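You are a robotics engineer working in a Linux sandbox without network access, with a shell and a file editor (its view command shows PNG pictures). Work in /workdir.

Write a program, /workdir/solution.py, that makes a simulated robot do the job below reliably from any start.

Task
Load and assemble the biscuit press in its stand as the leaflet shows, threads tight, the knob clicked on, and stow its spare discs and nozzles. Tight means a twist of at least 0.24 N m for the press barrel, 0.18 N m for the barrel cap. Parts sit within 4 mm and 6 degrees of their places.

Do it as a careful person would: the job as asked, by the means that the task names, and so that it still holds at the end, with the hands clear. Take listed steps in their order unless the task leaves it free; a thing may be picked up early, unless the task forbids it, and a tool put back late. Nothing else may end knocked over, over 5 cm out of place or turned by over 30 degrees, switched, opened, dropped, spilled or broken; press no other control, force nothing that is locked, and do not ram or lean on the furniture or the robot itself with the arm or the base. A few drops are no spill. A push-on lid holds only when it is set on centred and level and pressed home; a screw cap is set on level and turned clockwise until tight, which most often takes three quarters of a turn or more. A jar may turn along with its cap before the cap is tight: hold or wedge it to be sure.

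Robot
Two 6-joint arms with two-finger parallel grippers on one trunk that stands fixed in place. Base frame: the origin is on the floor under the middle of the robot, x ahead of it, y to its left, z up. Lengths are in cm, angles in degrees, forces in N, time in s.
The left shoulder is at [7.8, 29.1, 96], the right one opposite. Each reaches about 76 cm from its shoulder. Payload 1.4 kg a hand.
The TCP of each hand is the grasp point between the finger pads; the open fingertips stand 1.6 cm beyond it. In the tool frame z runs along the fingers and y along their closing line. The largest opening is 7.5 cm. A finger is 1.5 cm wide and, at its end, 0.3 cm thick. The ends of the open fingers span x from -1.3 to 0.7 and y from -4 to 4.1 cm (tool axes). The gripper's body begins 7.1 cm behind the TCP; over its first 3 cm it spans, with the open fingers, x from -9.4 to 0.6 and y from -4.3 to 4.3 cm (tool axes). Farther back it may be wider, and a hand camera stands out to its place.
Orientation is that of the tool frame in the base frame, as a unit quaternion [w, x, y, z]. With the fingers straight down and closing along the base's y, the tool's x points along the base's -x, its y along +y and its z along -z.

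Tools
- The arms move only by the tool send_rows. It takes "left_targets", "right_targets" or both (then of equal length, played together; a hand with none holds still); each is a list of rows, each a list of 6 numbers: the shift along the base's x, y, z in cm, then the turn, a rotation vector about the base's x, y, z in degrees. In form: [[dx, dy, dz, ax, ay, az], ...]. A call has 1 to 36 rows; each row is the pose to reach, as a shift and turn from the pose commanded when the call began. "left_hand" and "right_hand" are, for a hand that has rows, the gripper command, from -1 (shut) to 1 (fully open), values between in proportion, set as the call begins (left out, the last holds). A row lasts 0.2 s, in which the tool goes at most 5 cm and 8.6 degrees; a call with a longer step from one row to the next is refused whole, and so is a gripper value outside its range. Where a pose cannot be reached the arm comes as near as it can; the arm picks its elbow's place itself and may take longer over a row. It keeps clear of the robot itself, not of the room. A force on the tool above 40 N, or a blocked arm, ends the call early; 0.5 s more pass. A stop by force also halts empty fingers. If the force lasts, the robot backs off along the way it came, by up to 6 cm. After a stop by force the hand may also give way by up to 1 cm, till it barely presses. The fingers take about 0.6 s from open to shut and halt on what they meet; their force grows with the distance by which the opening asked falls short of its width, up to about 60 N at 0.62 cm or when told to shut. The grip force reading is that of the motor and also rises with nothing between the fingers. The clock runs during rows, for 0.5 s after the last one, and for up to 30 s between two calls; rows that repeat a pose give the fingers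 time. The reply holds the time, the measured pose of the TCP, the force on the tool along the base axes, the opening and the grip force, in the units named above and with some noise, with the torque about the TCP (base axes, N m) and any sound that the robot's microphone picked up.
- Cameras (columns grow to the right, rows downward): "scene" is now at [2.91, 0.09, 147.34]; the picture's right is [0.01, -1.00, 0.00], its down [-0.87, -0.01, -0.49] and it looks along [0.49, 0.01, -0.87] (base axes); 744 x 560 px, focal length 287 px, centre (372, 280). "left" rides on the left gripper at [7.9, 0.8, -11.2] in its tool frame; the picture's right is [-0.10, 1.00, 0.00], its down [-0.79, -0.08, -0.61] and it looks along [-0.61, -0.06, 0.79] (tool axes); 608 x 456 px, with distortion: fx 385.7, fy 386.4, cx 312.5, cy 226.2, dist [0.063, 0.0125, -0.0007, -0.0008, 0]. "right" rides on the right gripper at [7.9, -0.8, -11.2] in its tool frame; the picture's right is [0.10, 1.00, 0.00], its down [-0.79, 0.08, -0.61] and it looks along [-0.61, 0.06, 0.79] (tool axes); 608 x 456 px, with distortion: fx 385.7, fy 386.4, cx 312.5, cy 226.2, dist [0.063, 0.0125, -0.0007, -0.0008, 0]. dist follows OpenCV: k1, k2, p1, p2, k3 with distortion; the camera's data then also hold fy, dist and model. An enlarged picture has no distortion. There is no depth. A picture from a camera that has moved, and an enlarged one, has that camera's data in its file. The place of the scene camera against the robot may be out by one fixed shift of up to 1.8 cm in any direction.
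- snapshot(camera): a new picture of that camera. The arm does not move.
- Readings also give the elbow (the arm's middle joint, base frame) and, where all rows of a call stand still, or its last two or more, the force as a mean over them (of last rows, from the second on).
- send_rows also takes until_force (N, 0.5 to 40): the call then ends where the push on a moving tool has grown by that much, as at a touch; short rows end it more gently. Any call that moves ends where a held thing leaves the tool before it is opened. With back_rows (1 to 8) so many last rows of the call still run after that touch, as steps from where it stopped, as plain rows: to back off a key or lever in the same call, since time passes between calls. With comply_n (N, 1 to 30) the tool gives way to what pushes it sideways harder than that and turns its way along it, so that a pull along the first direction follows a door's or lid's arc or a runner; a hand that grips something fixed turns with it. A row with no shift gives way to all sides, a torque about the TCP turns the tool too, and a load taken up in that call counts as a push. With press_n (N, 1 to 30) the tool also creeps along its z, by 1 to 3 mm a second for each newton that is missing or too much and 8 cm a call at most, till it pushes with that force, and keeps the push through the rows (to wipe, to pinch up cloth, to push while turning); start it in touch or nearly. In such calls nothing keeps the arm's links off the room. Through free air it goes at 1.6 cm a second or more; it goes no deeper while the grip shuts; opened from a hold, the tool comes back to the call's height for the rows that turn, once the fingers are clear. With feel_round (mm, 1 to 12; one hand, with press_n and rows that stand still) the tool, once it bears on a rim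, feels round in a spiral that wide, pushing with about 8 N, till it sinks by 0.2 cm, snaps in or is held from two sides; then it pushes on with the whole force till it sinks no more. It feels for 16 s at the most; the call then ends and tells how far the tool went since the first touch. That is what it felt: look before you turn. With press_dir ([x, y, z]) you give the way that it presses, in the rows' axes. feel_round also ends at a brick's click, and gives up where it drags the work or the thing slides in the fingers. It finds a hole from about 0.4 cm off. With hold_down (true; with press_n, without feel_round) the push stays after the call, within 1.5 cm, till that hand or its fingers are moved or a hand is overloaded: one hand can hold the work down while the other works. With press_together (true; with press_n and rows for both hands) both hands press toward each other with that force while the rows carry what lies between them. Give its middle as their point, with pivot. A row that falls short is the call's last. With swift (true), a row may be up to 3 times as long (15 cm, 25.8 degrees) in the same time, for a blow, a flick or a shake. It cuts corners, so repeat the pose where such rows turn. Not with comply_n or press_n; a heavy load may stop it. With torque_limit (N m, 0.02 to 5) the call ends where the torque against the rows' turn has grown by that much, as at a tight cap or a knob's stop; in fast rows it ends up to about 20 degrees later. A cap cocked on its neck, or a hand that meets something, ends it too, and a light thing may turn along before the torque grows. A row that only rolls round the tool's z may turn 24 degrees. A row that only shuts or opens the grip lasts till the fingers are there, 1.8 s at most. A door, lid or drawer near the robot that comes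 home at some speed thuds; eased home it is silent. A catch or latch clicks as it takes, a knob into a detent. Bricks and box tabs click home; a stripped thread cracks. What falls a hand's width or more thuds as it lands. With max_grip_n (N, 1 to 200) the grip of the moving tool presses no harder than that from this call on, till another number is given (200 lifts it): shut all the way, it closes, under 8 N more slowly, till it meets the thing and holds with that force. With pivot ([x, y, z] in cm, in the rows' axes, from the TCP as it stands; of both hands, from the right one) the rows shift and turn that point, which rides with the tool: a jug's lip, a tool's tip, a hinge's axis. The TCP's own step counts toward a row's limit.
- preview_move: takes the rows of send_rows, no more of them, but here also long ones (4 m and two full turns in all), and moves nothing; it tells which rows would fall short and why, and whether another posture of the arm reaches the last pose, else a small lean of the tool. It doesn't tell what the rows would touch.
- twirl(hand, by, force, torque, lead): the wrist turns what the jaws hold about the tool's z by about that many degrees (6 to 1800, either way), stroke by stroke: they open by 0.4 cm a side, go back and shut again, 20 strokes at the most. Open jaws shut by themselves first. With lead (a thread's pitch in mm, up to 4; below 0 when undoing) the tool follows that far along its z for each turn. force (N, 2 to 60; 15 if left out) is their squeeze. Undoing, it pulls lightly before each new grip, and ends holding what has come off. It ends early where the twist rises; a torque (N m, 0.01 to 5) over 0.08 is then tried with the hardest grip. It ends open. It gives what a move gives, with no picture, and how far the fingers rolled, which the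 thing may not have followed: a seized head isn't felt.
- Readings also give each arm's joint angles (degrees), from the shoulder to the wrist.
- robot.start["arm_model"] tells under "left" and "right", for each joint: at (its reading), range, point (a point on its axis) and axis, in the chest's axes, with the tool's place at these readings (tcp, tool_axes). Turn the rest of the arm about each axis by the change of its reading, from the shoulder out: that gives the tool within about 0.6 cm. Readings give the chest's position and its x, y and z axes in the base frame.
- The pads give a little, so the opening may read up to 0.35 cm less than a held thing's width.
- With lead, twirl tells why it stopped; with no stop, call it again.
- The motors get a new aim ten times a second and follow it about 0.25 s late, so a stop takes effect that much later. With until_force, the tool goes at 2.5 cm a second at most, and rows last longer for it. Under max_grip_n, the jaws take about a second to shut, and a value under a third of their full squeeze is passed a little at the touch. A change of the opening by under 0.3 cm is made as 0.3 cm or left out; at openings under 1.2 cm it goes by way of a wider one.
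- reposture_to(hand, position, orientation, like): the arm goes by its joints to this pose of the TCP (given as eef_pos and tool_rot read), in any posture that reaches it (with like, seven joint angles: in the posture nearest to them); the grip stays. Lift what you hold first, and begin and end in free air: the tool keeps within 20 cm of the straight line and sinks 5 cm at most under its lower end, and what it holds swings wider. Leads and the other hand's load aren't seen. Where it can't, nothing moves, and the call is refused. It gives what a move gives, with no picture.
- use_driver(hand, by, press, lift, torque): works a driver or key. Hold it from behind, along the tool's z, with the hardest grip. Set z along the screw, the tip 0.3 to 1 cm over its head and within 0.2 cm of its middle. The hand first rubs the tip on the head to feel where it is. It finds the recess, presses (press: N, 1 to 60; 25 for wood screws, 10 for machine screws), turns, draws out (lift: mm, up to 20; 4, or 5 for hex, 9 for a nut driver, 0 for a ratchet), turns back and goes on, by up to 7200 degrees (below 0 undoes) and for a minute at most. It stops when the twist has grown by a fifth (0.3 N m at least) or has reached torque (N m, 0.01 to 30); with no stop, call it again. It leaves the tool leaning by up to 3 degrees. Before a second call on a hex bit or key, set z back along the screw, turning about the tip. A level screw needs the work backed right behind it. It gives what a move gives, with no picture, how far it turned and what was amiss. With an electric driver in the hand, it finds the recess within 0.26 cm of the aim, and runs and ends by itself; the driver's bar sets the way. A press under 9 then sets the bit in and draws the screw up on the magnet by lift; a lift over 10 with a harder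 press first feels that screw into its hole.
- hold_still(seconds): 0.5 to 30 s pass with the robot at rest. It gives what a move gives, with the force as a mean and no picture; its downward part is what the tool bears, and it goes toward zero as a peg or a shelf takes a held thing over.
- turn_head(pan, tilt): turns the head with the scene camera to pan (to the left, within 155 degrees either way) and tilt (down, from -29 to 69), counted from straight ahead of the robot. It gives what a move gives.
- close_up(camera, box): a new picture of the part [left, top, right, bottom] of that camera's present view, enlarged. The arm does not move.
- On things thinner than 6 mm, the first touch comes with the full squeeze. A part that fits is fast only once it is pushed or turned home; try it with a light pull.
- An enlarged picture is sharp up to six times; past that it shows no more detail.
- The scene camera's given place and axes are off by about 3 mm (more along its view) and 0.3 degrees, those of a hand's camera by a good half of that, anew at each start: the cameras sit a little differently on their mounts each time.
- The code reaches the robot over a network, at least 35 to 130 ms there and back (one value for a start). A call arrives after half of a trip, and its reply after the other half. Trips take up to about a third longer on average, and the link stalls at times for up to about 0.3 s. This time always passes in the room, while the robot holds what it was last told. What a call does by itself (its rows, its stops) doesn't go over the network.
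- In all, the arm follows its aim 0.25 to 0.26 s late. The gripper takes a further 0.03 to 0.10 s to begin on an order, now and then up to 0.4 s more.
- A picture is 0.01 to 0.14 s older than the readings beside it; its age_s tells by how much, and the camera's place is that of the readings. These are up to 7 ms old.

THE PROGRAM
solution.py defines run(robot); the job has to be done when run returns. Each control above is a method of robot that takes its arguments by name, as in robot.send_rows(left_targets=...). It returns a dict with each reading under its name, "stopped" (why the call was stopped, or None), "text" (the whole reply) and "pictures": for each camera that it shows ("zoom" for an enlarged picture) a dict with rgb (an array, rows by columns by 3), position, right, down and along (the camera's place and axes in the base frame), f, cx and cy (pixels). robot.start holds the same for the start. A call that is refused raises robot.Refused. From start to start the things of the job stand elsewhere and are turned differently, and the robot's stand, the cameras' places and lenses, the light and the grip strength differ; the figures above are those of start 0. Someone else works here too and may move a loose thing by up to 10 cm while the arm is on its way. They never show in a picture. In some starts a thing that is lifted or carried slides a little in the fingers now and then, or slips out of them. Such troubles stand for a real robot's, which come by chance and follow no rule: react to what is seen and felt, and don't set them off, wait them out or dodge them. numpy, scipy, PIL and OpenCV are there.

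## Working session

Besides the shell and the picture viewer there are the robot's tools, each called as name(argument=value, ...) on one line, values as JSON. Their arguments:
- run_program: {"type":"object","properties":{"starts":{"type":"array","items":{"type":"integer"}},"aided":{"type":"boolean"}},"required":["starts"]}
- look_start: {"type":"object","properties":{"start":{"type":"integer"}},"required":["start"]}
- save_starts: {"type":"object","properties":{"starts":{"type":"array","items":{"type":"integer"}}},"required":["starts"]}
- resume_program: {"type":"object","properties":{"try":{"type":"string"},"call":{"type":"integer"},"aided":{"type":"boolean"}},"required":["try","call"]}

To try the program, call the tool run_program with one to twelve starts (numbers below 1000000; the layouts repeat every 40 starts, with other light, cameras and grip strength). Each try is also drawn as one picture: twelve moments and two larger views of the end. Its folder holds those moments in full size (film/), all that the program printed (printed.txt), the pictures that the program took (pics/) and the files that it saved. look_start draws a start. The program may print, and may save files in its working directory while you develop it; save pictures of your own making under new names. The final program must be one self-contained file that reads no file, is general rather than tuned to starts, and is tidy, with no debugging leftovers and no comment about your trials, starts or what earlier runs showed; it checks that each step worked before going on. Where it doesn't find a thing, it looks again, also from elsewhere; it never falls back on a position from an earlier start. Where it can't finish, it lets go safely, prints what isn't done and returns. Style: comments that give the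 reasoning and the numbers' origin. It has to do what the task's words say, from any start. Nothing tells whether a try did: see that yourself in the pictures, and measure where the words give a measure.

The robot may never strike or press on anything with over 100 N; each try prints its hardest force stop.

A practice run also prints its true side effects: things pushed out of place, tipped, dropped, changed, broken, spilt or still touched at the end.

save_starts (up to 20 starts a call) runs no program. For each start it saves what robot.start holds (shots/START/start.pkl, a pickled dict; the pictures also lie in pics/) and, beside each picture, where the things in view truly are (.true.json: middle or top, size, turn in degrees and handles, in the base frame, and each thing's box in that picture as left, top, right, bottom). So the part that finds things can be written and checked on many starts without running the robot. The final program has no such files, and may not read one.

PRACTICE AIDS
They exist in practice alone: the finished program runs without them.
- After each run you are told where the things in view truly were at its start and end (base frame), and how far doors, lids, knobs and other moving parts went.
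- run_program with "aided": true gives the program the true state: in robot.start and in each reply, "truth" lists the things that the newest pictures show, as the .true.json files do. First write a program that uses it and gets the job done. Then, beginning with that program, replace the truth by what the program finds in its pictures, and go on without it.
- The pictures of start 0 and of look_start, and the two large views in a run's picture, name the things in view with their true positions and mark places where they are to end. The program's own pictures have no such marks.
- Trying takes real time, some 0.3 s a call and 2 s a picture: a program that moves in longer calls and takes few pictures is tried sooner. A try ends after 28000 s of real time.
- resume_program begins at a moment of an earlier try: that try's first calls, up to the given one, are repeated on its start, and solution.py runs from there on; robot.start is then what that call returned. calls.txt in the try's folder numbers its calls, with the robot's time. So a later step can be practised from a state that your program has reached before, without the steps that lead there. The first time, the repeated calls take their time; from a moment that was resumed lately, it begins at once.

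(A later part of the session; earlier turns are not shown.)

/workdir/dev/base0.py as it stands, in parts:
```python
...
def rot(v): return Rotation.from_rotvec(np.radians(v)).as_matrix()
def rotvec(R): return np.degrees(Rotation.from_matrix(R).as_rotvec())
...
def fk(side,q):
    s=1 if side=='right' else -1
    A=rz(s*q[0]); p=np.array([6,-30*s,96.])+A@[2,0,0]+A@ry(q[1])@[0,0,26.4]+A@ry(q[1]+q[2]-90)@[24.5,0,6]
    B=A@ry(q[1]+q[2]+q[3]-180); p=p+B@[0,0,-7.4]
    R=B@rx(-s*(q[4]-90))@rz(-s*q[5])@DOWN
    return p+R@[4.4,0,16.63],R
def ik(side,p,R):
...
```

View /workdir/view/m.png

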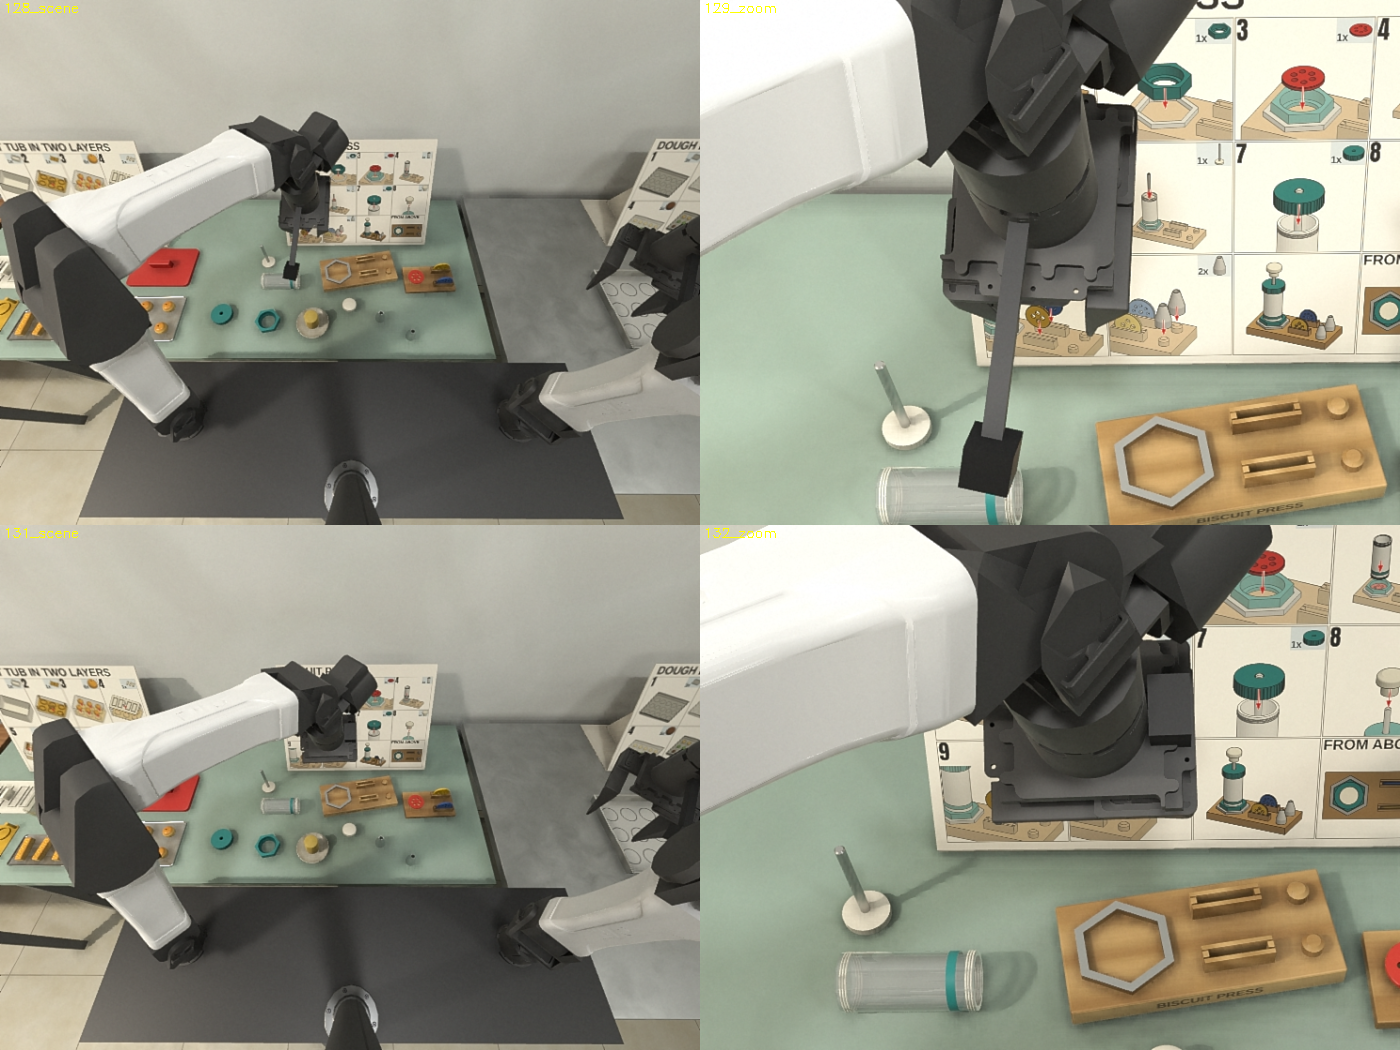

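```bash
cd /workdir; cat > dev/an8.py <<'E'
exec(open('dev/base0.py').read())
P=pickle.load(open('runs/007_start9/prev.pkl','rb'))
rows=[]
for q,t in P:
    p,R=fk('left',q)
    cam=p+R@[8.8,0.9,-12.4]
    body=np.array([p+R@[x,y,z] for x in(-9.4,0.6) for y in (-4.3,4.3) for z in(-7.1,-10.1)])
    bad='short' in t
    b=body[body[:,0].argmin()]
    rows.append((cam[0],bad,cam,b,p,q,t[40:110]))
rows.sort(key=lambda r:min(r[0]-2,r[3][0]))
for r in rows[:130]: print('BAD' if r[1] else 'ok ','cam',r[2].round(0),'body',r[3].round(0),'tcp',r[4].round(0),r[5].round(0),r[6][:50] if r[1] else '')
print([ (r[2].round(0),r[3].round(0),r[5].round(0),r[6]) for r in rows[130:] if r[1]])
E
python3 dev/an8.py | cut -c1-170
```

```text
ok  cam [ 2. 15. 91.] body [ 7. 21. 95.] tcp [16. 20. 88.] [ 80. -22. 149.  64. 131. 107.] 
ok  cam [  3.  21. 100.] body [ 10.  26. 103.] tcp [17. 23. 94.] [ 55. -47. 142.  71. 120.  63.] 
BAD cam [ 3. 16. 90.] body [ 8. 23. 93.] tcp [16. 22. 85.] [ 69. -28. 156.  59. 126. 102.] : the arm would meet the robot's body; short by 4.
BAD cam [ 4. 18. 80.] body [11. 11. 83.] tcp [18. 15. 75.] [ 68.   7. 169. -17. 119.  52.] : the arm would meet the robot's body; short by 15
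BAD cam [ 4. 18. 86.] body [12. 22. 86.] tcp [16. 18. 77.] [ 52.  -5. 165.  10. 106.  58.] : the arm would meet the robot's body; short by 6.
ok  cam [ 5.  1. 95.] body [12.  6. 99.] tcp [20.  4. 91.] [ 77.   6. 116.  58. 130.  90.] 
ok  cam [ 6. 12. 99.] body [14. 16. 98.] tcp [17. 12. 89.] [ 57. -10. 134.  51.  99.  62.] 
BAD cam [ 6. 23. 89.] body [12. 30. 88.] tcp [16. 27. 79.] [ 12. -25. 170.  24.  98.  37.] : the arm would meet the robot's body; short by 11
BAD cam [ 6. 27. 95.] body [12. 19. 97.] tcp [18. 21. 88.] [ 41. -46. 156.  44.  99.  17.] : the arm would meet the robot's body; short by 8.
BAD cam [ 6.  8. 87.] body [14.  2. 89.] tcp [20.  6. 81.] [ 70.   7. 141.  18. 120.  63.] : the arm would meet the robot's body; short by 1.
ok  cam [ 21.   4. 102.] body [ 4.  2. 93.] tcp [17.  4. 87.] [ 86.  17. 117.  54. 110. -67.] 
ok  cam [  6.  25. 105.] body [ 13.  31. 104.] tcp [16. 28. 94.] [  7. -35. 137.  72.  93.  26.] 
BAD cam [ 7.  5. 97.] body [15. -1. 96.] tcp [17.  3. 86.] [ 65.  11. 120.  44.  98.  60.] : the arm would meet the robot's body; short by 2.
BAD cam [ 7. 15. 79.] body [10. 23. 83.] tcp [18. 25. 75.] [ 56.   7. 169.  12. 128. 103.] : the arm would meet the robot's body; short by 8.
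BAD cam [ 7.  8. 87.] body [14.  1. 87.] tcp [19.  5. 78.] [ 66.  16. 136.  17. 106.  55.] : the arm would meet the robot's body; short by 4.
BAD cam [ 7. 12. 82.] body [ 9. 20. 84.] tcp [17. 22. 77.] [ 61.   5. 161.  27. 123. 114.] : the arm would meet the robot's body; short by 8.
BAD cam [ 7. 33. 96.] body [12. 25. 99.] tcp [20. 26. 91.] [  8. -62. 156.  50.  82. -12.] : the arm would meet the robot's body; short by 5.
BAD cam [ 7. 13. 93.] body [13. 19. 94.] tcp [18. 16. 84.] [ 50. -14. 148.  40. 107.  71.] : the arm would meet the robot's body; short by 1.
ok  cam [  7.  24. 106.] body [ 12.  16. 104.] tcp [15. 19. 94.] [ 45. -22. 132.  67.  91.  22.] 
BAD cam [ 7. 13. 89.] body [11. 21. 92.] tcp [18. 23. 85.] [ 57. -19. 154.  52. 126. 102.] : the arm would meet the robot's body; short by 2.
ok  cam [  7.   3. 104.] body [ 14.   9. 102.] tcp [17.  5. 92.] [ 61.   2. 115.  62.  95.  81.] 
BAD cam [ 7. 27. 91.] body [15. 31. 91.] tcp [20. 27. 82.] [ 15. -31. 164.  28.  96.  19.] : the arm would meet the robot's body; short by 8.
ok  cam [  7.  17. 101.] body [ 14.  10. 101.] tcp [18. 13. 91.] [ 56. -16. 133.  50.  99.  35.] 
BAD cam [ 8. 46. 93.] body [ 9. 37. 96.] tcp [17. 35. 89.] [ -59.  -29.  150.   72.   51. -110.] : the arm would meet the robot's body; short by 3.
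BAD cam [ 8. 18. 97.] body [12. 26. 97.] tcp [17. 25. 87.] [ 25. -36. 152.  57. 104.  64.] : the arm would meet the robot's body; short by 1.
BAD cam [23. 25. 93.] body [ 6. 16. 90.] tcp [15. 19. 82.] [ 62. -16. 158.  37.  85. -75.] : the arm would meet the robot's body; short by 9.
BAD cam [  8.  27. 101.] body [ 16.  32. 100.] tcp [19. 28. 90.] [  7. -32. 144.  57.  93.  17.] : the arm would meet the robot's body; short by 4.
BAD cam [ 8. 33. 93.] body [14. 25. 93.] tcp [19. 28. 84.] [  8. -35. 161.  37.  86. -14.] : the arm would meet the robot's body; short by 7.
ok  cam [  8.  11. 101.] body [ 15.  17. 103.] tcp [22. 15. 94.] [ 55. -18. 128.  61. 118.  72.] 
BAD cam [ 9. 24. 96.] body [16. 28. 99.] tcp [23. 24. 91.] [ 30. -43. 151.  43. 109.  30.] : the arm would meet the robot's body; short by 3.
ok  cam [  9.  16. 102.] body [ 14.   7. 101.] tcp [18. 10. 92.] [ 58.  -8. 126.  50.  97.  30.] 
BAD cam [ 9. 38. 89.] body [12. 29. 88.] tcp [16. 31. 78.] [  2. -20. 170.  23.  84. -38.] : the arm would meet the robot's body; short by 6.
BAD cam [23. 22. 89.] body [ 8. 12. 84.] tcp [18. 17. 76.] [ 68.  15. 152.  16.  97. -63.] : the arm would meet the robot's body; short by 10
BAD cam [ 10.  24. 104.] body [14. 30. 98.] tcp [16. 27. 90.] [ -1. -22. 141.  67.  86.  32.] : the arm would meet the robot's body; short by 0.
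BAD cam [ 10.  32. 100.] body [16. 25. 94.] tcp [17. 29. 87.] [  7. -16. 145.  55.  91.  -8.] : the arm would meet the robot's body; short by 5.
ok  cam [ 10.  23. 102.] body [ 18.  16. 103.] tcp [23. 19. 94.] [ 35. -26. 134.  53.  99.  23.] 
ok  cam [28.  9. 99.] body [ 8. 13. 96.] tcp [17.  9. 88.] [  66.   -5.  131.   56.   82. -109.] 
BAD cam [10. 35. 95.] body [10. 25. 97.] tcp [16. 23. 88.] [ 25. -49. 157.  52.  76. -33.] : the arm would meet the robot's body; short by 5.
BAD cam [ 11.  35. 103.] body [ 11.  25. 101.] tcp [15. 26. 91.] [ 30. -34. 143.  67.  88. -25.] : the arm would meet the robot's body; short by 0.
BAD cam [27. 18. 94.] body [ 9. 12. 97.] tcp [16. 11. 86.] [ 54.  -7. 138.  50.  66. -92.] : the arm would meet the robot's body; short by 3.
BAD cam [19. 19. 97.] body [ 9.  4. 90.] tcp [17. 13. 83.] [ 71.  12. 133.  45.  97. -37.] : the arm would meet the robot's body; short by 8.
ok  cam [11. 23. 98.] body [ 18.  29. 101.] tcp [24. 27. 92.] [ 19. -36. 144.  48. 109.  36.] 
BAD cam [11. 18. 85.] body [10.  9. 86.] tcp [15.  7. 76.] [ 68.  14. 147.   2.  91.   2.] : the arm would meet the robot's body; short by 12
ok  cam [ 20.  19. 107.] body [  9.   5. 101.] tcp [17. 14. 93.] [ 70.  -1. 119.  71.  98. -40.] 
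ok  cam [12. 42. 96.] body [ 13.  33. 100.] tcp [21. 30. 93.] [-36. -39. 145.  69.  47. -83.] 
ok  cam [ 27.  18. 108.] body [ 10.  15. 100.] tcp [22. 17. 94.] [ 65. -16. 133.  63. 108. -88.] 
ok  cam [12. 36. 99.] body [ 14.  26. 102.] tcp [21. 25. 95.] [  4. -48. 144.  55.  67. -35.] 
BAD cam [12. 26. 98.] body [16. 32. 91.] tcp [16. 27. 84.] [ -6.   1. 146.  50.  83.  22.] : the arm would meet the robot's body; short by 4.
BAD cam [17. 13. 92.] body [10. -5. 87.] tcp [16.  5. 78.] [ 74.  29. 119.  38.  92. -23.] : the arm would meet the robot's body; short by 12
BAD cam [12. 27. 92.] body [13. 17. 86.] tcp [17. 20. 79.] [ 45.   6. 149.  29.  90.  -5.] : the arm would meet the robot's body; short by 7.
BAD cam [23. 34. 97.] body [10. 21. 91.] tcp [20. 29. 83.] [ 38. -22. 161.  42. 100. -81.] : the arm would meet the robot's body; short by 3.
BAD cam [12. 27. 93.] body [15. 36. 94.] tcp [21. 37. 84.] [-21. -29. 158.  33. 101.  31.] : the arm would meet the robot's body; short by 4.
BAD cam [13. 38. 92.] body [10. 29. 94.] tcp [16. 24. 86.] [  3. -50. 161.  55.  60. -64.] : the arm would meet the robot's body; short by 3.
BAD cam [14. 30. 95.] body [10. 20. 95.] tcp [15. 17. 86.] [ 51. -30. 154.  39.  81. -26.] : the arm would meet the robot's body; short by 4.
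BAD cam [24. 20. 90.] body [11.  5. 87.] tcp [18. 11. 79.] [ 62.   9. 142.  24.  84. -54.] : the arm would meet the robot's body; short by 8.
ok  cam [ 26.   9. 108.] body [11.  8. 97.] tcp [24.  9. 93.] [ 74.   3. 123.  57. 119. -83.] 
ok  cam [ 25.  31. 102.] body [11. 17. 99.] tcp [19. 23. 91.] [ 39. -27. 140.  67.  83. -81.] 
BAD cam [13. 13. 93.] body [13. 21. 87.] tcp [17. 19. 80.] [ 22.  -9. 161.  28.  84.  86.] : the arm would meet the robot's body; short by 6.
ok  cam [ 13.  36. 106.] body [16. 28. 99.] tcp [17. 33. 92.] [  4. -13. 134.  72.  96. -24.] 
ok  cam [ 14.  24. 103.] body [ 11.  15. 103.] tcp [16. 13. 93.] [ 60. -20. 132.  55.  86. -17.] 
ok  cam [ 13.  41. 101.] body [15. 32. 95.] tcp [18. 35. 88.] [ -4. -19. 146.  57.  94. -48.] 
ok  cam [13. 10. 98.] body [20. 15. 92.] tcp [21. 11. 85.] [ 41.   9. 128.  45.  87.  56.] 
BAD cam [14. 19. 98.] body [11. 27. 92.] tcp [15. 26. 85.] [-14. -33. 160.  55.  82.  70.] : the arm would meet the robot's body; short by 6.
BAD cam [ 13.  25. 102.] body [15. 31. 94.] tcp [17. 27. 87.] [-10.  -6. 142.  61.  80.  30.] : the arm would meet the robot's body; short by 0.
BAD cam [19. 30. 97.] body [11. 13. 91.] tcp [17. 24. 83.] [ 53.  -8. 151.  44.  97. -44.] : the arm would meet the robot's body; short by 5.
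BAD cam [16. 30. 92.] body [11. 22. 86.] tcp [16. 22. 79.] [ 55.   0. 156.  29.  94. -33.] : the arm would meet the robot's body; short by 8.
BAD cam [27. 17. 95.] body [11.  5. 97.] tcp [18.  7. 87.] [ 57.  -1. 130.  43.  69. -69.] : the arm would meet the robot's body; short by 1.
ok  cam [13. 19. 95.] body [16.  9. 97.] tcp [23.  8. 89.] [ 54. -15. 142.  20.  96.   9.] 
BAD cam [14. 17. 96.] body [12. 26. 99.] tcp [17. 32. 92.] [ 29. -32. 145.  82. 127. 115.] : the arm would meet the robot's body; short by 3.
ok  cam [14.  7. 91.] body [21. 10. 85.] tcp [21.  6. 78.] [ 49.  28. 120.  36.  85.  49.] 
BAD cam [14. 28. 93.] body [16. 36. 86.] tcp [19. 32. 79.] [-22.   8. 149.  32.  86.  22.] : the arm would meet the robot's body; short by 3.
BAD cam [ 14.  34. 101.] body [18. 38. 92.] tcp [16. 33. 86.] [-12.   9. 136.  60.  92.  -4.] : the arm would meet the robot's body; short by 3.
BAD cam [15. 25. 99.] body [12. 16. 93.] tcp [16. 17. 86.] [ 59.  -4. 138.  49.  91. -17.] : the arm would meet the robot's body; short by 5.
BAD cam [ 14.  17. 100.] body [12.  9. 93.] tcp [16. 12. 86.] [ 62.  16. 119.  59.  90.  -1.] : the arm would meet the robot's body; short by 6.
ok  cam [14. 48. 91.] body [15. 39. 93.] tcp [22. 37. 85.] [-40. -15. 149.  46.  58. -90.] 
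BAD cam [14. 24. 96.] body [14. 15. 89.] tcp [17. 19. 82.] [ 46.  13. 136.  46.  91.  -2.] : the arm would meet the robot's body; short by 5.
ok  cam [ 14.  29. 102.] body [12. 36. 95.] tcp [16. 34. 88.] [-45. -10. 143.  61.  82.  29.] 
BAD cam [14. 19. 83.] body [14. 27. 87.] tcp [21. 32. 80.] [ 23. -11. 166.  22. 132.  86.] : the arm would meet the robot's body; short by 3.
BAD cam [14. 17. 99.] body [15. 10. 91.] tcp [15. 15. 84.] [ 50.  25. 120.  62.  83.  13.] : the arm would meet the robot's body; short by 7.
BAD cam [24. 26. 99.] body [12. 13. 92.] tcp [21. 21. 85.] [ 54.  -3. 144.  45. 102. -61.] : the arm would meet the robot's body; short by 1.
BAD cam [14. 43. 88.] body [13. 33. 91.] tcp [20. 30. 83.] [-21. -27. 162.  42.  57. -84.] : the arm would meet the robot's body; short by 2.
ok  cam [14. 32. 97.] body [ 15.  23. 101.] tcp [23. 20. 95.] [ 17. -48. 148.  41.  68. -25.] 
BAD cam [ 14.  41. 103.] body [ 14.  31. 101.] tcp [18. 32. 91.] [  4. -29. 141.  67.  88. -56.] : the arm would meet the robot's body; short by 1.
ok  cam [14. 31. 99.] body [18. 22. 98.] tcp [22. 24. 89.] [ 21. -17. 140.  49.  88. -14.] 
ok  cam [ 14.  25. 103.] body [19. 20. 94.] tcp [16. 24. 88.] [ 15.   9. 132.  66.  84.  12.] 
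BAD cam [14. 22. 91.] body [17. 28. 82.] tcp [18. 23. 76.] [  5.  27. 145.  28.  77.  33.] : the arm would meet the robot's body; short by 3.
ok  cam [ 30.  15. 105.] body [13. 12. 97.] tcp [25. 14. 91.] [ 62.  -4. 131.  54. 108. -89.] 
BAD cam [16. 18. 90.] body [13. 12. 82.] tcp [16. 16. 75.] [ 61.  39. 123.  44.  94.  -8.] : the arm would meet the robot's body; short by 9.
BAD cam [15. 25. 92.] body [18. 17. 85.] tcp [19. 21. 78.] [ 32.  19. 139.  35.  90.   2.] : the arm would meet the robot's body; short by 1.
BAD cam [15. 17. 90.] body [13.  7. 92.] tcp [19.  3. 83.] [ 64.   0. 143.   8.  87.  -6.] : the arm would meet the robot's body; short by 6.
BAD cam [15. 22. 98.] body [16. 12. 96.] tcp [20. 15. 86.] [ 47.   1. 131.  46.  90.  -0.] : the arm would meet the robot's body; short by 0.
ok  cam [ 28.  21. 103.] body [13. 10. 99.] tcp [22. 15. 90.] [ 57.  -4. 129.  57.  95. -70.] 
ok  cam [ 15.  17. 106.] body [ 20.  24. 104.] tcp [24. 21. 94.] [ 19. -13. 124.  66.  94.  51.] 
ok  cam [ 15.  11. 107.] body [ 20.  17. 101.] tcp [22. 13. 94.] [ 33.   0. 116.  69.  83.  55.] 
BAD cam [ 15.  22. 100.] body [18. 30. 93.] tcp [21. 26. 86.] [ -4.  -8. 142.  52.  84.  43.] : the arm would meet the robot's body; short by 0.
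ok  cam [ 17.  23. 105.] body [13. 16. 97.] tcp [17. 20. 90.] [ 57.   7. 125.  70.  97. -18.] 
ok  cam [ 15.  28. 100.] body [ 18.  37. 100.] tcp [23. 36. 90.] [-22. -20. 138.  52.  96.  31.] 
BAD cam [15. 23. 96.] body [14. 13. 95.] tcp [19. 12. 86.] [ 53.  -7. 140.  34.  87. -12.] : the arm would meet the robot's body; short by 3.
BAD cam [15. 32. 96.] body [14. 38. 88.] tcp [17. 34. 81.] [-46.  17. 142.  47.  79.  23.] : the arm would meet the robot's body; short by 5.
ok  cam [15. 27. 91.] body [20. 31. 82.] tcp [18. 26. 75.] [  6.  33. 137.  36.  85.  11.] 
ok  cam [16. 31. 93.] body [19. 23. 96.] tcp [27. 22. 88.] [ 14. -32. 155.  22.  77. -18.] 
ok  cam [16. 17. 99.] body [24. 11. 97.] tcp [25. 16. 87.] [ 33.   4. 126.  48.  91.  30.] 
BAD cam [16. 19. 86.] body [21. 11. 88.] tcp [28. 13. 79.] [ 41.   6. 150.  -3.  98.  15.] : the arm would meet the robot's body; short by 1.
BAD cam [ 16.  14. 101.] body [20.  8. 93.] tcp [19. 12. 86.] [ 42.  22. 114.  63.  81.  24.] : the arm would meet the robot's body; short by 1.
BAD cam [22. 23. 94.] body [14. 39. 91.] tcp [21. 31. 81.] [-23. -14. 160.  34.  87.  85.] : the arm would meet the robot's body; short by 2.
BAD cam [24. 33. 92.] body [14. 19. 85.] tcp [22. 29. 78.] [ 37.   7. 160.  19. 106. -70.] : the arm would meet the robot's body; short by 4.
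ok  cam [ 17.  34. 100.] body [ 14.  24. 102.] tcp [19. 20. 94.] [ 25. -37. 140.  58.  68. -47.] 
ok  cam [16. 26. 97.] body [20. 19. 90.] tcp [20. 24. 83.] [ 21.  14. 133.  51.  89.   5.] 
BAD cam [16. 17. 90.] body [14. 26. 89.] tcp [18. 28. 79.] [  3. -17. 165.  32. 102.  86.] : the arm would meet the robot's body; short by 5.
BAD cam [27. 26. 93.] body [14. 12. 90.] tcp [21. 17. 81.] [ 45.  -2. 146.  33.  83. -69.] : the arm would meet the robot's body; short by 2.
ok  cam [ 16.  35. 100.] body [21. 27. 95.] tcp [23. 30. 88.] [  5.  -7. 135.  53.  91. -21.] 
ok  cam [18. 33. 98.] body [14. 23. 98.] tcp [19. 20. 89.] [ 32. -31. 147.  49.  74. -45.] 
BAD cam [ 16.  13. 100.] body [17. 21. 94.] tcp [21. 18. 87.] [ 19. -10. 141.  51.  83.  74.] : the arm would meet the robot's body; short by 0.
ok  cam [16. 31. 90.] body [20. 38. 92.] tcp [28. 39. 84.] [-17. -19. 157.  11. 102.  18.] 
ok  cam [ 23.  21. 105.] body [ 14.   4. 100.] tcp [20. 14. 91.] [ 60.   3. 120.  64.  96. -41.] 
BAD cam [18. 27. 93.] body [14. 17. 95.] tcp [19. 13. 86.] [ 47. -20. 150.  28.  76. -31.] : the arm would meet the robot's body; short by 3.
ok  cam [25. 31. 97.] body [ 14.  18. 105.] tcp [19. 18. 94.] [ 16. -20. 135.  72.  46. -99.] 
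BAD cam [16. 26. 87.] body [19. 16. 86.] tcp [24. 17. 77.] [ 36.  11. 149.   9.  88.  -9.] : the arm would meet the robot's body; short by 0.
BAD cam [16. 23. 86.] body [15. 32. 87.] tcp [20. 35. 78.] [-15. -11. 166.  14. 108.  61.] : the arm would meet the robot's body; short by 5.
ok  cam [ 16.  35. 103.] body [21. 27. 97.] tcp [22. 31. 90.] [  4.  -5. 130.  62.  93. -21.] 
BAD cam [ 19.  38. 102.] body [14. 32. 94.] tcp [18. 35. 87.] [ 22. -16. 152.  56. 110. -60.] : the arm would meet the robot's body; short by 1.
BAD cam [16. 33. 91.] body [17. 25. 83.] tcp [18. 30. 76.] [ 22.  26. 144.  32.  99. -21.] : the arm would meet the robot's body; short by 3.
BAD cam [18. 34. 91.] body [15. 26. 85.] tcp [19. 26. 78.] [ 35.   3. 158.  23.  94. -46.] : the arm would meet the robot's body; short by 5.
BAD cam [31. 14. 93.] body [15. 10. 84.] tcp [28. 13. 78.] [ 61.  23. 138.  20. 113. -88.] : the arm would meet the robot's body; short by 4.
ok  cam [27. 24. 97.] body [ 15.  38. 101.] tcp [21. 36. 90.] [-10. -16. 137.  70. 116. 114.] 
ok  cam [ 17.  28. 108.] body [ 17.  19. 101.] tcp [19. 23. 94.] [ 37.  -4. 121.  77.  94. -15.] 
ok  cam [17. 18. 92.] body [16. 26. 95.] tcp [21. 31. 88.] [ 19. -24. 149.  58. 127.  95.] 
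ok  cam [ 17.  28. 106.] body [18. 35. 99.] tcp [21. 31. 92.] [-23.  -6. 129.  70.  82.  30.] 
BAD cam [17. 33. 84.] body [18. 24. 86.] tcp [25. 22. 78.] [ 15.  -5. 167.  -8.  72. -31.] : the arm would meet the robot's body; short by 3.
ok  cam [17. 16. 91.] body [24. 22. 90.] tcp [27. 19. 80.] [ 24.  11. 138.  26.  95.  45.] 
[(array([17., 24., 87.]), array([21., 15., 90.]), array([ 32.,  -9., 159.,  -9.,  91.,   1.]), ": the arm would meet the robot's body; short by 0.4 cm and 1.0 degrees"), 
```

```bash
cd /workdir; cat > dev/an9.py <<'E'
exec(open('dev/base0.py').read())
import glob
C=np.array([pickle.load(open(f,'rb'))['chest position'] for f in glob.glob('shots/*/start.pkl')]); print(C.mean(0),C.std(0))
L=pickle.load(open('runs/006_start9/log.pkl','rb'))
for h in ('left','right'):
    def rp(r):
        q=r[h+'_tool_rot']; return np.array(r[h+'_eef_pos']),Rotation.from_quat([*q[1:],q[0]]).as_matrix()
    p,R=rp(L[0][2]); last=ik(h,p,R)
    for i,(n,k,r) in enumerate(L[:128]):
        if n=='send_rows' and h+'_targets' in k:
            d=np.array(k[h+'_targets'][-1]); p=p+d[:3]; R=rot(d[3:])@R
            qc=ik(h,p,R); pm,Rm=rp(r); qm=ik(h,pm,Rm)
            if L[i+1][0]!='send_rows' and qc is not None:
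                print(h[0],i,'q',qm.round(0),'move',(qm-last).round(0),'lag',qc-qm,r['stopped'])
            last=qm
E
python3 dev/an9.py | cut -c1-200
```

```text
[ 0. -0. 96.] [0.01 0.01 0.01]
l 7 q [ 52.  48.  59.  72.  87. 104.] move [ 9.  4. -2. -2. -0. 10.] lag [-0.28  1.72 -2.45 -0.43 -0.92  0.82] None
l 9 q [ 38.  27.  95.  55.  96. -28.] move [ -14.  -21.   37.  -16.    9. -131.] lag [-0.38 -1.75  0.98 -1.44  0.91 -0.9 ] None
l 11 q [42. 30. 84. 57. 83. 59.] move [  4.   3. -11.   2. -13.  87.] lag [ 0.28  1.55 -1.45  1.39 -1.15  0.61] None
l 13 q [42. 33. 83. 63. 83. 27.] move [  0.   3.  -1.   6.   0. -32.] lag [ 0.18  1.49 -1.28  1.31  0.18 -0.98] None
l 15 q [55. 43. 70. 63. 92. 89.] move [ 13.   9. -13.  -0.   9.  62.] lag [ 0.27  1.11 -0.77 -0.56  1.28  0.85] None
l 17 q [47. 42. 70. 71. 89. 63.] move [ -8.  -0.   0.   8.  -3. -26.] lag [-0.29 -0.98 -1.13  2.29 -1.07 -1.02] None
l 19 q [ 29.  26.  96.  54.  91. -50.] move [ -18.  -16.   26.  -18.    2. -113.] lag [-0.36 -1.7   0.59 -1.28  0.95 -0.94] None
l 21 q [ 44.  31.  80.  75. 101.   6.] move [ 15.   5. -16.  22.   9.  57.] lag [ 0.21  2.09 -1.85  1.6   1.01  0.89] None
l 23 q [ 34.  36.  79.  65. 102. -39.] move [-10.   6.  -2. -10.   1. -45.] lag [-0.39  1.27 -1.22 -1.25  0.92 -1.15] None
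l 25 q [ 43.  35.  89.  57. 104. -20.] move [ 9. -1. 10. -8.  2. 19.] lag [-0.32 -1.83  0.17 -0.9   1.15  0.43] None
l 27 q [51. 22. 98. 45. 85. 98.] move [  9. -13.   9. -12. -19. 118.] lag [ 0.45 -1.92  1.16 -1.64 -1.03  0.94] None
l 30 q [ 38.  33.  83.  57. 101. -68.] move [-0.  0. -0.  0.  0. -2.] lag [-0.49  1.46 -1.62  1.34  1.12 -0.93] None
l 32 q [51. 42. 69. 73. 89. 53.] move [ 13.   9. -13.  16. -12. 121.] lag [ 0.28  1.45 -1.26  1.24 -1.41  0.87] None
l 34 q [ 30.  38.  78.  61.  95. -59.] move [ -21.   -4.    9.  -12.    6. -112.] lag [-0.18 -2.44  1.49 -1.59  1.09 -0.84] None
l 36 q [52. 43. 66. 67. 87. 89.] move [ 23.   4. -13.   6.  -8. 148.] lag [ 0.51  1.87 -1.63  1.16 -1.07  0.9 ] None
l 38 q [35. 28. 98. 57. 73. 36.] move [-17. -15.  32. -10. -14. -53.] lag [ 0.15 -1.94  1.19 -1.69 -1.31 -0.61] None
l 92 q [-46.  -1.  95.  80.  87.  -2.] move [-0. -1. -1.  0.  0. -0.] lag [ 0.06 -0.5  -0.1   0.97  0.87 -0.37] None
l 95 q [-45.  -1.  95.  80.  87.  -2.] move [ 0.  0. -0.  0.  0.  0.] lag [-0.15 -0.54 -0.06  0.91  0.7  -0.43] None
l 98 q [-45.  -1.  95.  80.  87.  -2.] move [-0. -0. -0.  0.  0.  0.] lag [-0.1  -0.54 -0.04  0.9   0.7  -0.53] None
l 101 q [-46.  -1.  95.  80.  87.  -2.] move [-0.  0. -0.  0. -0. -0.] lag [-0.07 -0.54 -0.01  0.87  0.71 -0.5 ] None
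l 105 q [ 38.  13.  86.  59. 107.  33.] move [ 83.  14.  -9. -21.  20.  34.] lag [-0.    1.29 -1.2  -1.61  1.21  0.76] None
l 108 q [ 44.  15.  87.  53. 108. -48.] move [  7.   2.   1.  -5.   1. -81.] lag [ 0.5   1.43  0.37 -1.06  1.29 -0.52] None
l 111 q [30. 35. 82. 53. 91. -2.] move [-14.  20.  -6.  -0. -16.  46.] lag [-0.67  1.11 -0.91  1.09 -1.27  0.45] None
r 2 q [-45.   1.  94.  81.  90.   1.] move [-74. -11.  10.  -2.   1. -27.] lag [-0.12 -1.37  1.65 -1.58 -0.01 -0.92] None
r 41 q [ 48.  17. 104.  64. 108.   4.] move [ 93.  16.  10. -18.  18.   3.] lag [ 0.01  1.41  0.45 -0.86  1.17 -0.85] None
r 43 q [ 26.  42.  67.  77.  91. -45.] move [-23.  25. -37.  13. -17. -49.] lag [ 0.34  1.58 -1.23  1.01 -0.9  -0.56] None
r 45 q [ 33.  40.  72.  77.  94. -25.] move [ 7. -2.  5. -0.  3. 20.] lag [ 0.38 -1.86  0.54 -0.65  1.18  1.05] None
r 47 q [ 39.  26.  92.  64. 102. -23.] move [  6. -15.  21. -12.   8.   2.] lag [ 0.23 -0.94  0.05 -0.45  1.02  0.9 ] None
r 49 q [46. 31. 83. 63. 84. 83.] move [  8.   6.  -9.  -1. -18. 106.] lag [ 0.52  1.43 -1.63 -0.7  -0.9   1.14] None
r 51 q [ 40.  23. 104.  52.  96.  10.] move [ -6.  -9.  21. -11.  11. -73.] lag [-0.25 -1.88  0.69 -0.72  1.28 -0.67] None
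r 53 q [ 45.  53.  43.  81.  90. 103.] move [  5.  30. -61.  30.  -6.  93.] lag [ 0.34  2.08 -2.22  1.39 -1.06  0.98] None
r 55 q [ 49.  27.  97.  38.  86. 104.] move [  4. -26.  54. -43.  -3.   1.] lag [ 0.01 -1.88  0.95 -1.12 -1.06 -0.02] None
r 57 q [43. 42. 72. 78. 86. 47.] move [ -6.  15. -26.  40.  -1. -58.] lag [-0.48  1.78 -1.47  1.01  0.84 -0.89] None
r 59 q [36. 32. 93. 61. 87. 17.] move [ -7. -10.  22. -16.   1. -29.] lag [-0.22 -1.63  0.64 -0.9   0.96 -0.97] None
r 61 q [ 38.  19. 102.  55.  82.  54.] move [  2. -12.   9.  -6.  -4.  37.] lag [ 0.66 -1.24  0.58 -1.09 -0.95  1.3 ] None
r 63 q [ 50.  30.  91.  43.  94. 110.] move [ 12.  11. -12. -12.  12.  55.] lag [ 0.21  1.8  -1.3  -1.35  1.01  0.98] None
r 66 q [ 27.  38.  76.  71.  92. -41.] move [-0.  0. -0.  0.  0. -0.] lag [-0.22  1.58 -1.24  0.86 -0.91 -0.97] None
r 68 q [ 43.  20. 104.  49.  81.  58.] move [ 16. -17.  28. -22. -11.  99.] lag [ 0.1  -1.97  0.94 -1.07 -0.98  0.76] None
r 70 q [52. 31. 82. 63. 87. 85.] move [ 10.  11. -22.  15.   6.  27.] lag [ 0.12  1.66 -1.43  0.93  1.03  0.89] None
r 72 q [45. 32. 83. 71. 95. 33.] move [ -8.   1.   0.   8.   8. -52.] lag [-0.28  1.16  0.31  0.47  1.07 -0.9 ] None
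r 75 q [ 13.  12. 123.  39.  90.   0.] move [ 57.   9.  29. -39.  -3.  -1.] lag [ 0.07  1.53  0.75 -1.51 -0.77 -0.84] None
r 78 q [ 22.  21. 116.  40.  93.  68.] move [ 9.  9. -7.  0.  3. 68.] lag [ 0.26  1.31 -0.99  0.55  0.94  0.74] None
r 81 q [  2.  22. 113.  40.  86. -69.] move [ -20.    1.   -2.    1.   -7. -137.] lag [-0.16  1.26 -1.48  1.11 -0.84 -0.81] None
r 84 q [ 53.  16. 123.  39.  94.  70.] move [ 51.  -6.  10.  -1.   8. 139.] lag [ 0.11 -1.26  0.56 -0.79  0.94  0.55] None
r 87 q [ 30.  16. 119.  43.  85. -71.] move [ -23.    0.   -4.    3.   -9. -141.] lag [-0.4   1.22 -1.1   0.66 -1.05 -0.86] None
r 92 q [-45.   0.  98.  78.  88.  -2.] move [ 0. -0. -0.  0.  0.  0.] lag [-0.03 -0.98 -1.89  1.02  0.94  1.11] None
r 95 q [-45.   0.  98.  78.  88.  -2.] move [ 0. -0. -0. -0.  0.  0.] lag [-0.07 -0.85 -1.88  1.13  0.92  1.06] None
r 98 q [-45.   0.  98.  78.  88.  -1.] move [-0.  0. -0.  0. -0.  0.] lag [-0.   -0.87 -1.82  1.09  0.92  0.98] None
r 101 q [-45.   0.  98.  78.  88.  -2.] move [-0.  0. -0.  0. -0. -0.] lag [ 0.03 -0.9  -1.73  1.04  0.92  1.01] None
```

```bash
cd /workdir; cat > dev/an10.py <<'E'
exec(open('dev/base0.py').read())
O=pickle.load(open('dev/an7.pkl','rb'))
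def jac(q):
    p,R=fk('left',q); J=[]
    for i in range(6):
        d=np.zeros(6);d[i]=1e-3;p1,R1=fk('left',q+d); J.append(np.r_[(p1-p)/100/np.radians(1e-3),rotvec(R1@R.T)/1e-3])
    return np.array(J).T
T=[];Lg=[]
for i,qc,qm,r in O[2:87]:
    q=np.delete(r['left_joint angles'],2)
    tau=-jac(q).T@np.r_[r['left_contact_force'],r['left_moment']]
    T.append(tau);Lg.append(qc-q)
    if i>74 or i%6==0: print(i,(qc-q),tau, fk('left',q)[0]-r['left_eef_pos'])
T=np.array(T);Lg=np.array(Lg)
for j in range(6):
    A=np.c_[Lg[:,j],np.ones(len(Lg))];c=np.linalg.lstsq(A,T[:,j],rcond=None)[0];print(j,c.round(3),np.degrees(c[0]),(T[:,j]-A@c).std())
import json;print(json.load(open('runs/006_start9/pics/010_left.json')))
E
python3 dev/an10.py | cut -c1-400
```

```text
6 [ 0.41  1.72 -1.93 -0.1  -0.37 -0.13] [ 0.21 -0.42 -1.31 -1.03 -0.14  0.03] [ 0.01 -0.    0.05]
12 [ 0.41  1.32 -1.04  1.1   0.73  0.67] [ 0.32 -0.41 -1.31 -1.01 -0.13  0.12] [ 0.   -0.03  0.01]
18 [ 0.6   1.52 -1.64  1.51  1.13  1.07] [ 0.1  -0.86 -1.78 -1.2   0.01  0.07] [-0.01  0.03  0.  ]
24 [ 0.5   1.83 -1.85  1.91  1.12  0.67] [ 0.18 -0.45 -1.39 -1.05 -0.03  0.06] [-0.01 -0.03  0.03]
30 [ 0.5   2.03 -2.06  2.12  1.12  0.97] [ 0.32 -0.42 -1.05 -0.75 -0.1   0.03] [-0.02  0.01 -0.01]
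36 [-0.1   0.83 -0.66  0.81  0.42  0.17] [ 0.09 -0.11 -0.38 -0.29 -0.02  0.01] [-0.02 -0.03 -0.  ]
42 [-0.5  -0.37  0.55 -0.39 -0.58 -0.63] [-0.09  0.47  0.93  0.63  0.02 -0.02] [-0.04 -0.01 -0.04]
48 [-0.8  -1.48  0.96 -1.29 -1.37 -0.93] [-0.47  0.28  1.02  0.78  0.14 -0.07] [-0.03 -0.01 -0.04]
54 [-0.59 -2.18  1.16 -1.5  -1.27 -1.13] [ 0.03  0.62  1.8   1.35 -0.05 -0.05] [-0.01 -0.01  0.01]
60 [-0.59 -1.98  0.77 -1.2  -1.27 -0.73] [-0.15  0.84  1.76  1.16  0.04 -0.06] [-0.01 -0.04  0.03]
66 [-0.29 -1.79  0.68 -1.3  -1.06 -0.63] [ 0.11  0.6   1.58  1.13 -0.08 -0.04] [-0.   -0.01 -0.05]
72 [-0.49 -1.79  0.58 -1.11 -1.26 -0.63] [-0.22  0.24  0.99  0.77  0.1  -0.08] [ 0.01 -0.05  0.04]
75 [-0.49 -1.79  0.49 -1.01 -1.36 -0.93] [-0.23  0.46  1.48  1.11  0.1  -0.08] [-0.01  0.04 -0.01]
76 [-0.69 -1.99  0.69 -1.11 -1.46 -1.13] [-0.11  0.34  1.5   1.22  0.03 -0.04] [-0.04  0.01 -0.04]
77 [-0.58 -1.99  0.69 -1.01 -1.16 -0.83] [-0.28  0.57  1.42  0.96  0.07 -0.04] [ 0.01 -0.02  0.01]
78 [-0.38  1.74  0.28 -1.15  0.61 -0.14] [-0.07  0.44  0.28 -0.09  0.03 -0.01] [ 0.01 -0.03  0.04]
79 [-0.18  1.56  0.35 -1.05  0.61 -0.04] [-0.37  0.83  0.77  0.17  0.22 -0.08] [-0.04  0.02  0.  ]
80 [-0.18  1.56  0.35 -0.95  0.61 -0.04] [-0.23  0.48  0.15 -0.15  0.12 -0.03] [-0.02  0.01  0.03]
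81 [-0.18  1.83  0.4  -1.16  0.61 -0.04] [-0.08  1.54  0.81 -0.12  0.1  -0.05] [ 0.01 -0.   -0.01]
82 [-0.18  2.31  0.43 -1.68  0.61 -0.04] [-0.08  2.28  1.03 -0.3   0.01 -0.01] [ 0.02 -0.01  0.01]
83 [-0.18  2.69  0.46 -2.18  0.61 -0.04] [-0.15  2.61  0.49 -0.9   0.07 -0.01] [-0.02  0.   -0.02]
84 [-0.18  3.18  0.48 -2.59  0.61 -0.04] [-0.62  3.04  0.86 -0.8   0.32 -0.09] [ 0.01  0.02 -0.01]
85 [-0.18 -1.46 -0.75  1.78  0.61 -0.04] [-0.28 -0.07  0.46  0.48  0.14 -0.04] [ 0.    0.01 -0.  ]
86 [-0.08  1.11  0.2  -0.86  0.61 -0.04] [-0.11  0.25 -0.11 -0.26  0.08 -0.03] [-0.01  0.01 -0.  ]
0 [0.4  0.01] 22.98495620641091 0.21937085009516655
1 [-0.12  0.09] -6.665140133799294 0.6950705101077196
2 [1.   0.34] 57.27126798883625 0.4474308431622117
3 [-0.52 -0.1 ] -29.63657622655901 0.6363685942294346
4 [-0.03  0.01] -1.5426095411231096 0.10825470195072695
5 [0.07 0.  ] 4.2095571144927115 0.033589295570334694
{'position': [26.7, -16.46, 100.5], 'right': [-0.7204, 0.6932, -0.0214], 'down': [0.5638, 0.6032, 0.5641], 'along': [0.404, 0.3943, -0.8254], 'f': 385.7, 'cx': 312.5, 'cy': 226.2, 'fy': 386.4, 'dist': [0.063, 0.0125, -0.0007, -0.0008, 0], 'model': 'radial', 'age_s': 0.048}
```

```bash
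cd /workdir; cat >> dev/an10.py <<'E'
print('-----')
for name,W in (('pos only',0),('w.05',.05),('w.1',.1),('w.3',.3),('full',1e3)):
    A=[];b=[];A2=[];b2=[]
    for (i,qc,qm,r),lg in zip(O[2:87],Lg):
        q=np.delete(r['left_joint angles'],2); J=jac(q)
        if W==0: P=np.linalg.pinv(J[:3].T)
        else:
            S=np.diag([1,1,1,W,W,W.__float__()]) if W<100 else np.eye(6)
            Js=S@J; lam=0.05 if W<100 else 0
            P=(S@np.linalg.solve(Js@Js.T+lam**2*np.eye(6),Js))[:3]
        A.append(np.c_[-P*lg,np.eye(3)]);b.append(r['left_contact_force'])
    A=np.vstack(A);b=np.concatenate(b);c=np.linalg.lstsq(A,b,rcond=None)[0];print(name,c,(A@c-b).std())
E
python3 dev/an10.py | sed -n '/-----/,$p'
```

```text
-----
pos only [ 0.55  0.39  2.18  0.48 -0.32 -1.79  1.16 -0.67  0.45] 1.140329417659064
w.05 [ 0.44  0.5   1.31  0.49 -0.04  0.07  0.94 -0.52  0.41] 1.016821807844569
w.1 [ 0.41  0.56  0.56  0.44  0.26  0.03  0.59 -0.31  0.26] 0.9197088802268486
w.3 [ 0.41  0.51  0.15  0.29 -0.35  0.11  0.27 -0.13  0.15] 0.9377189172362062
full [ 0.4   0.45  0.07  0.21 -0.34  0.11  0.2  -0.07  0.14] 0.9805690010037494
```

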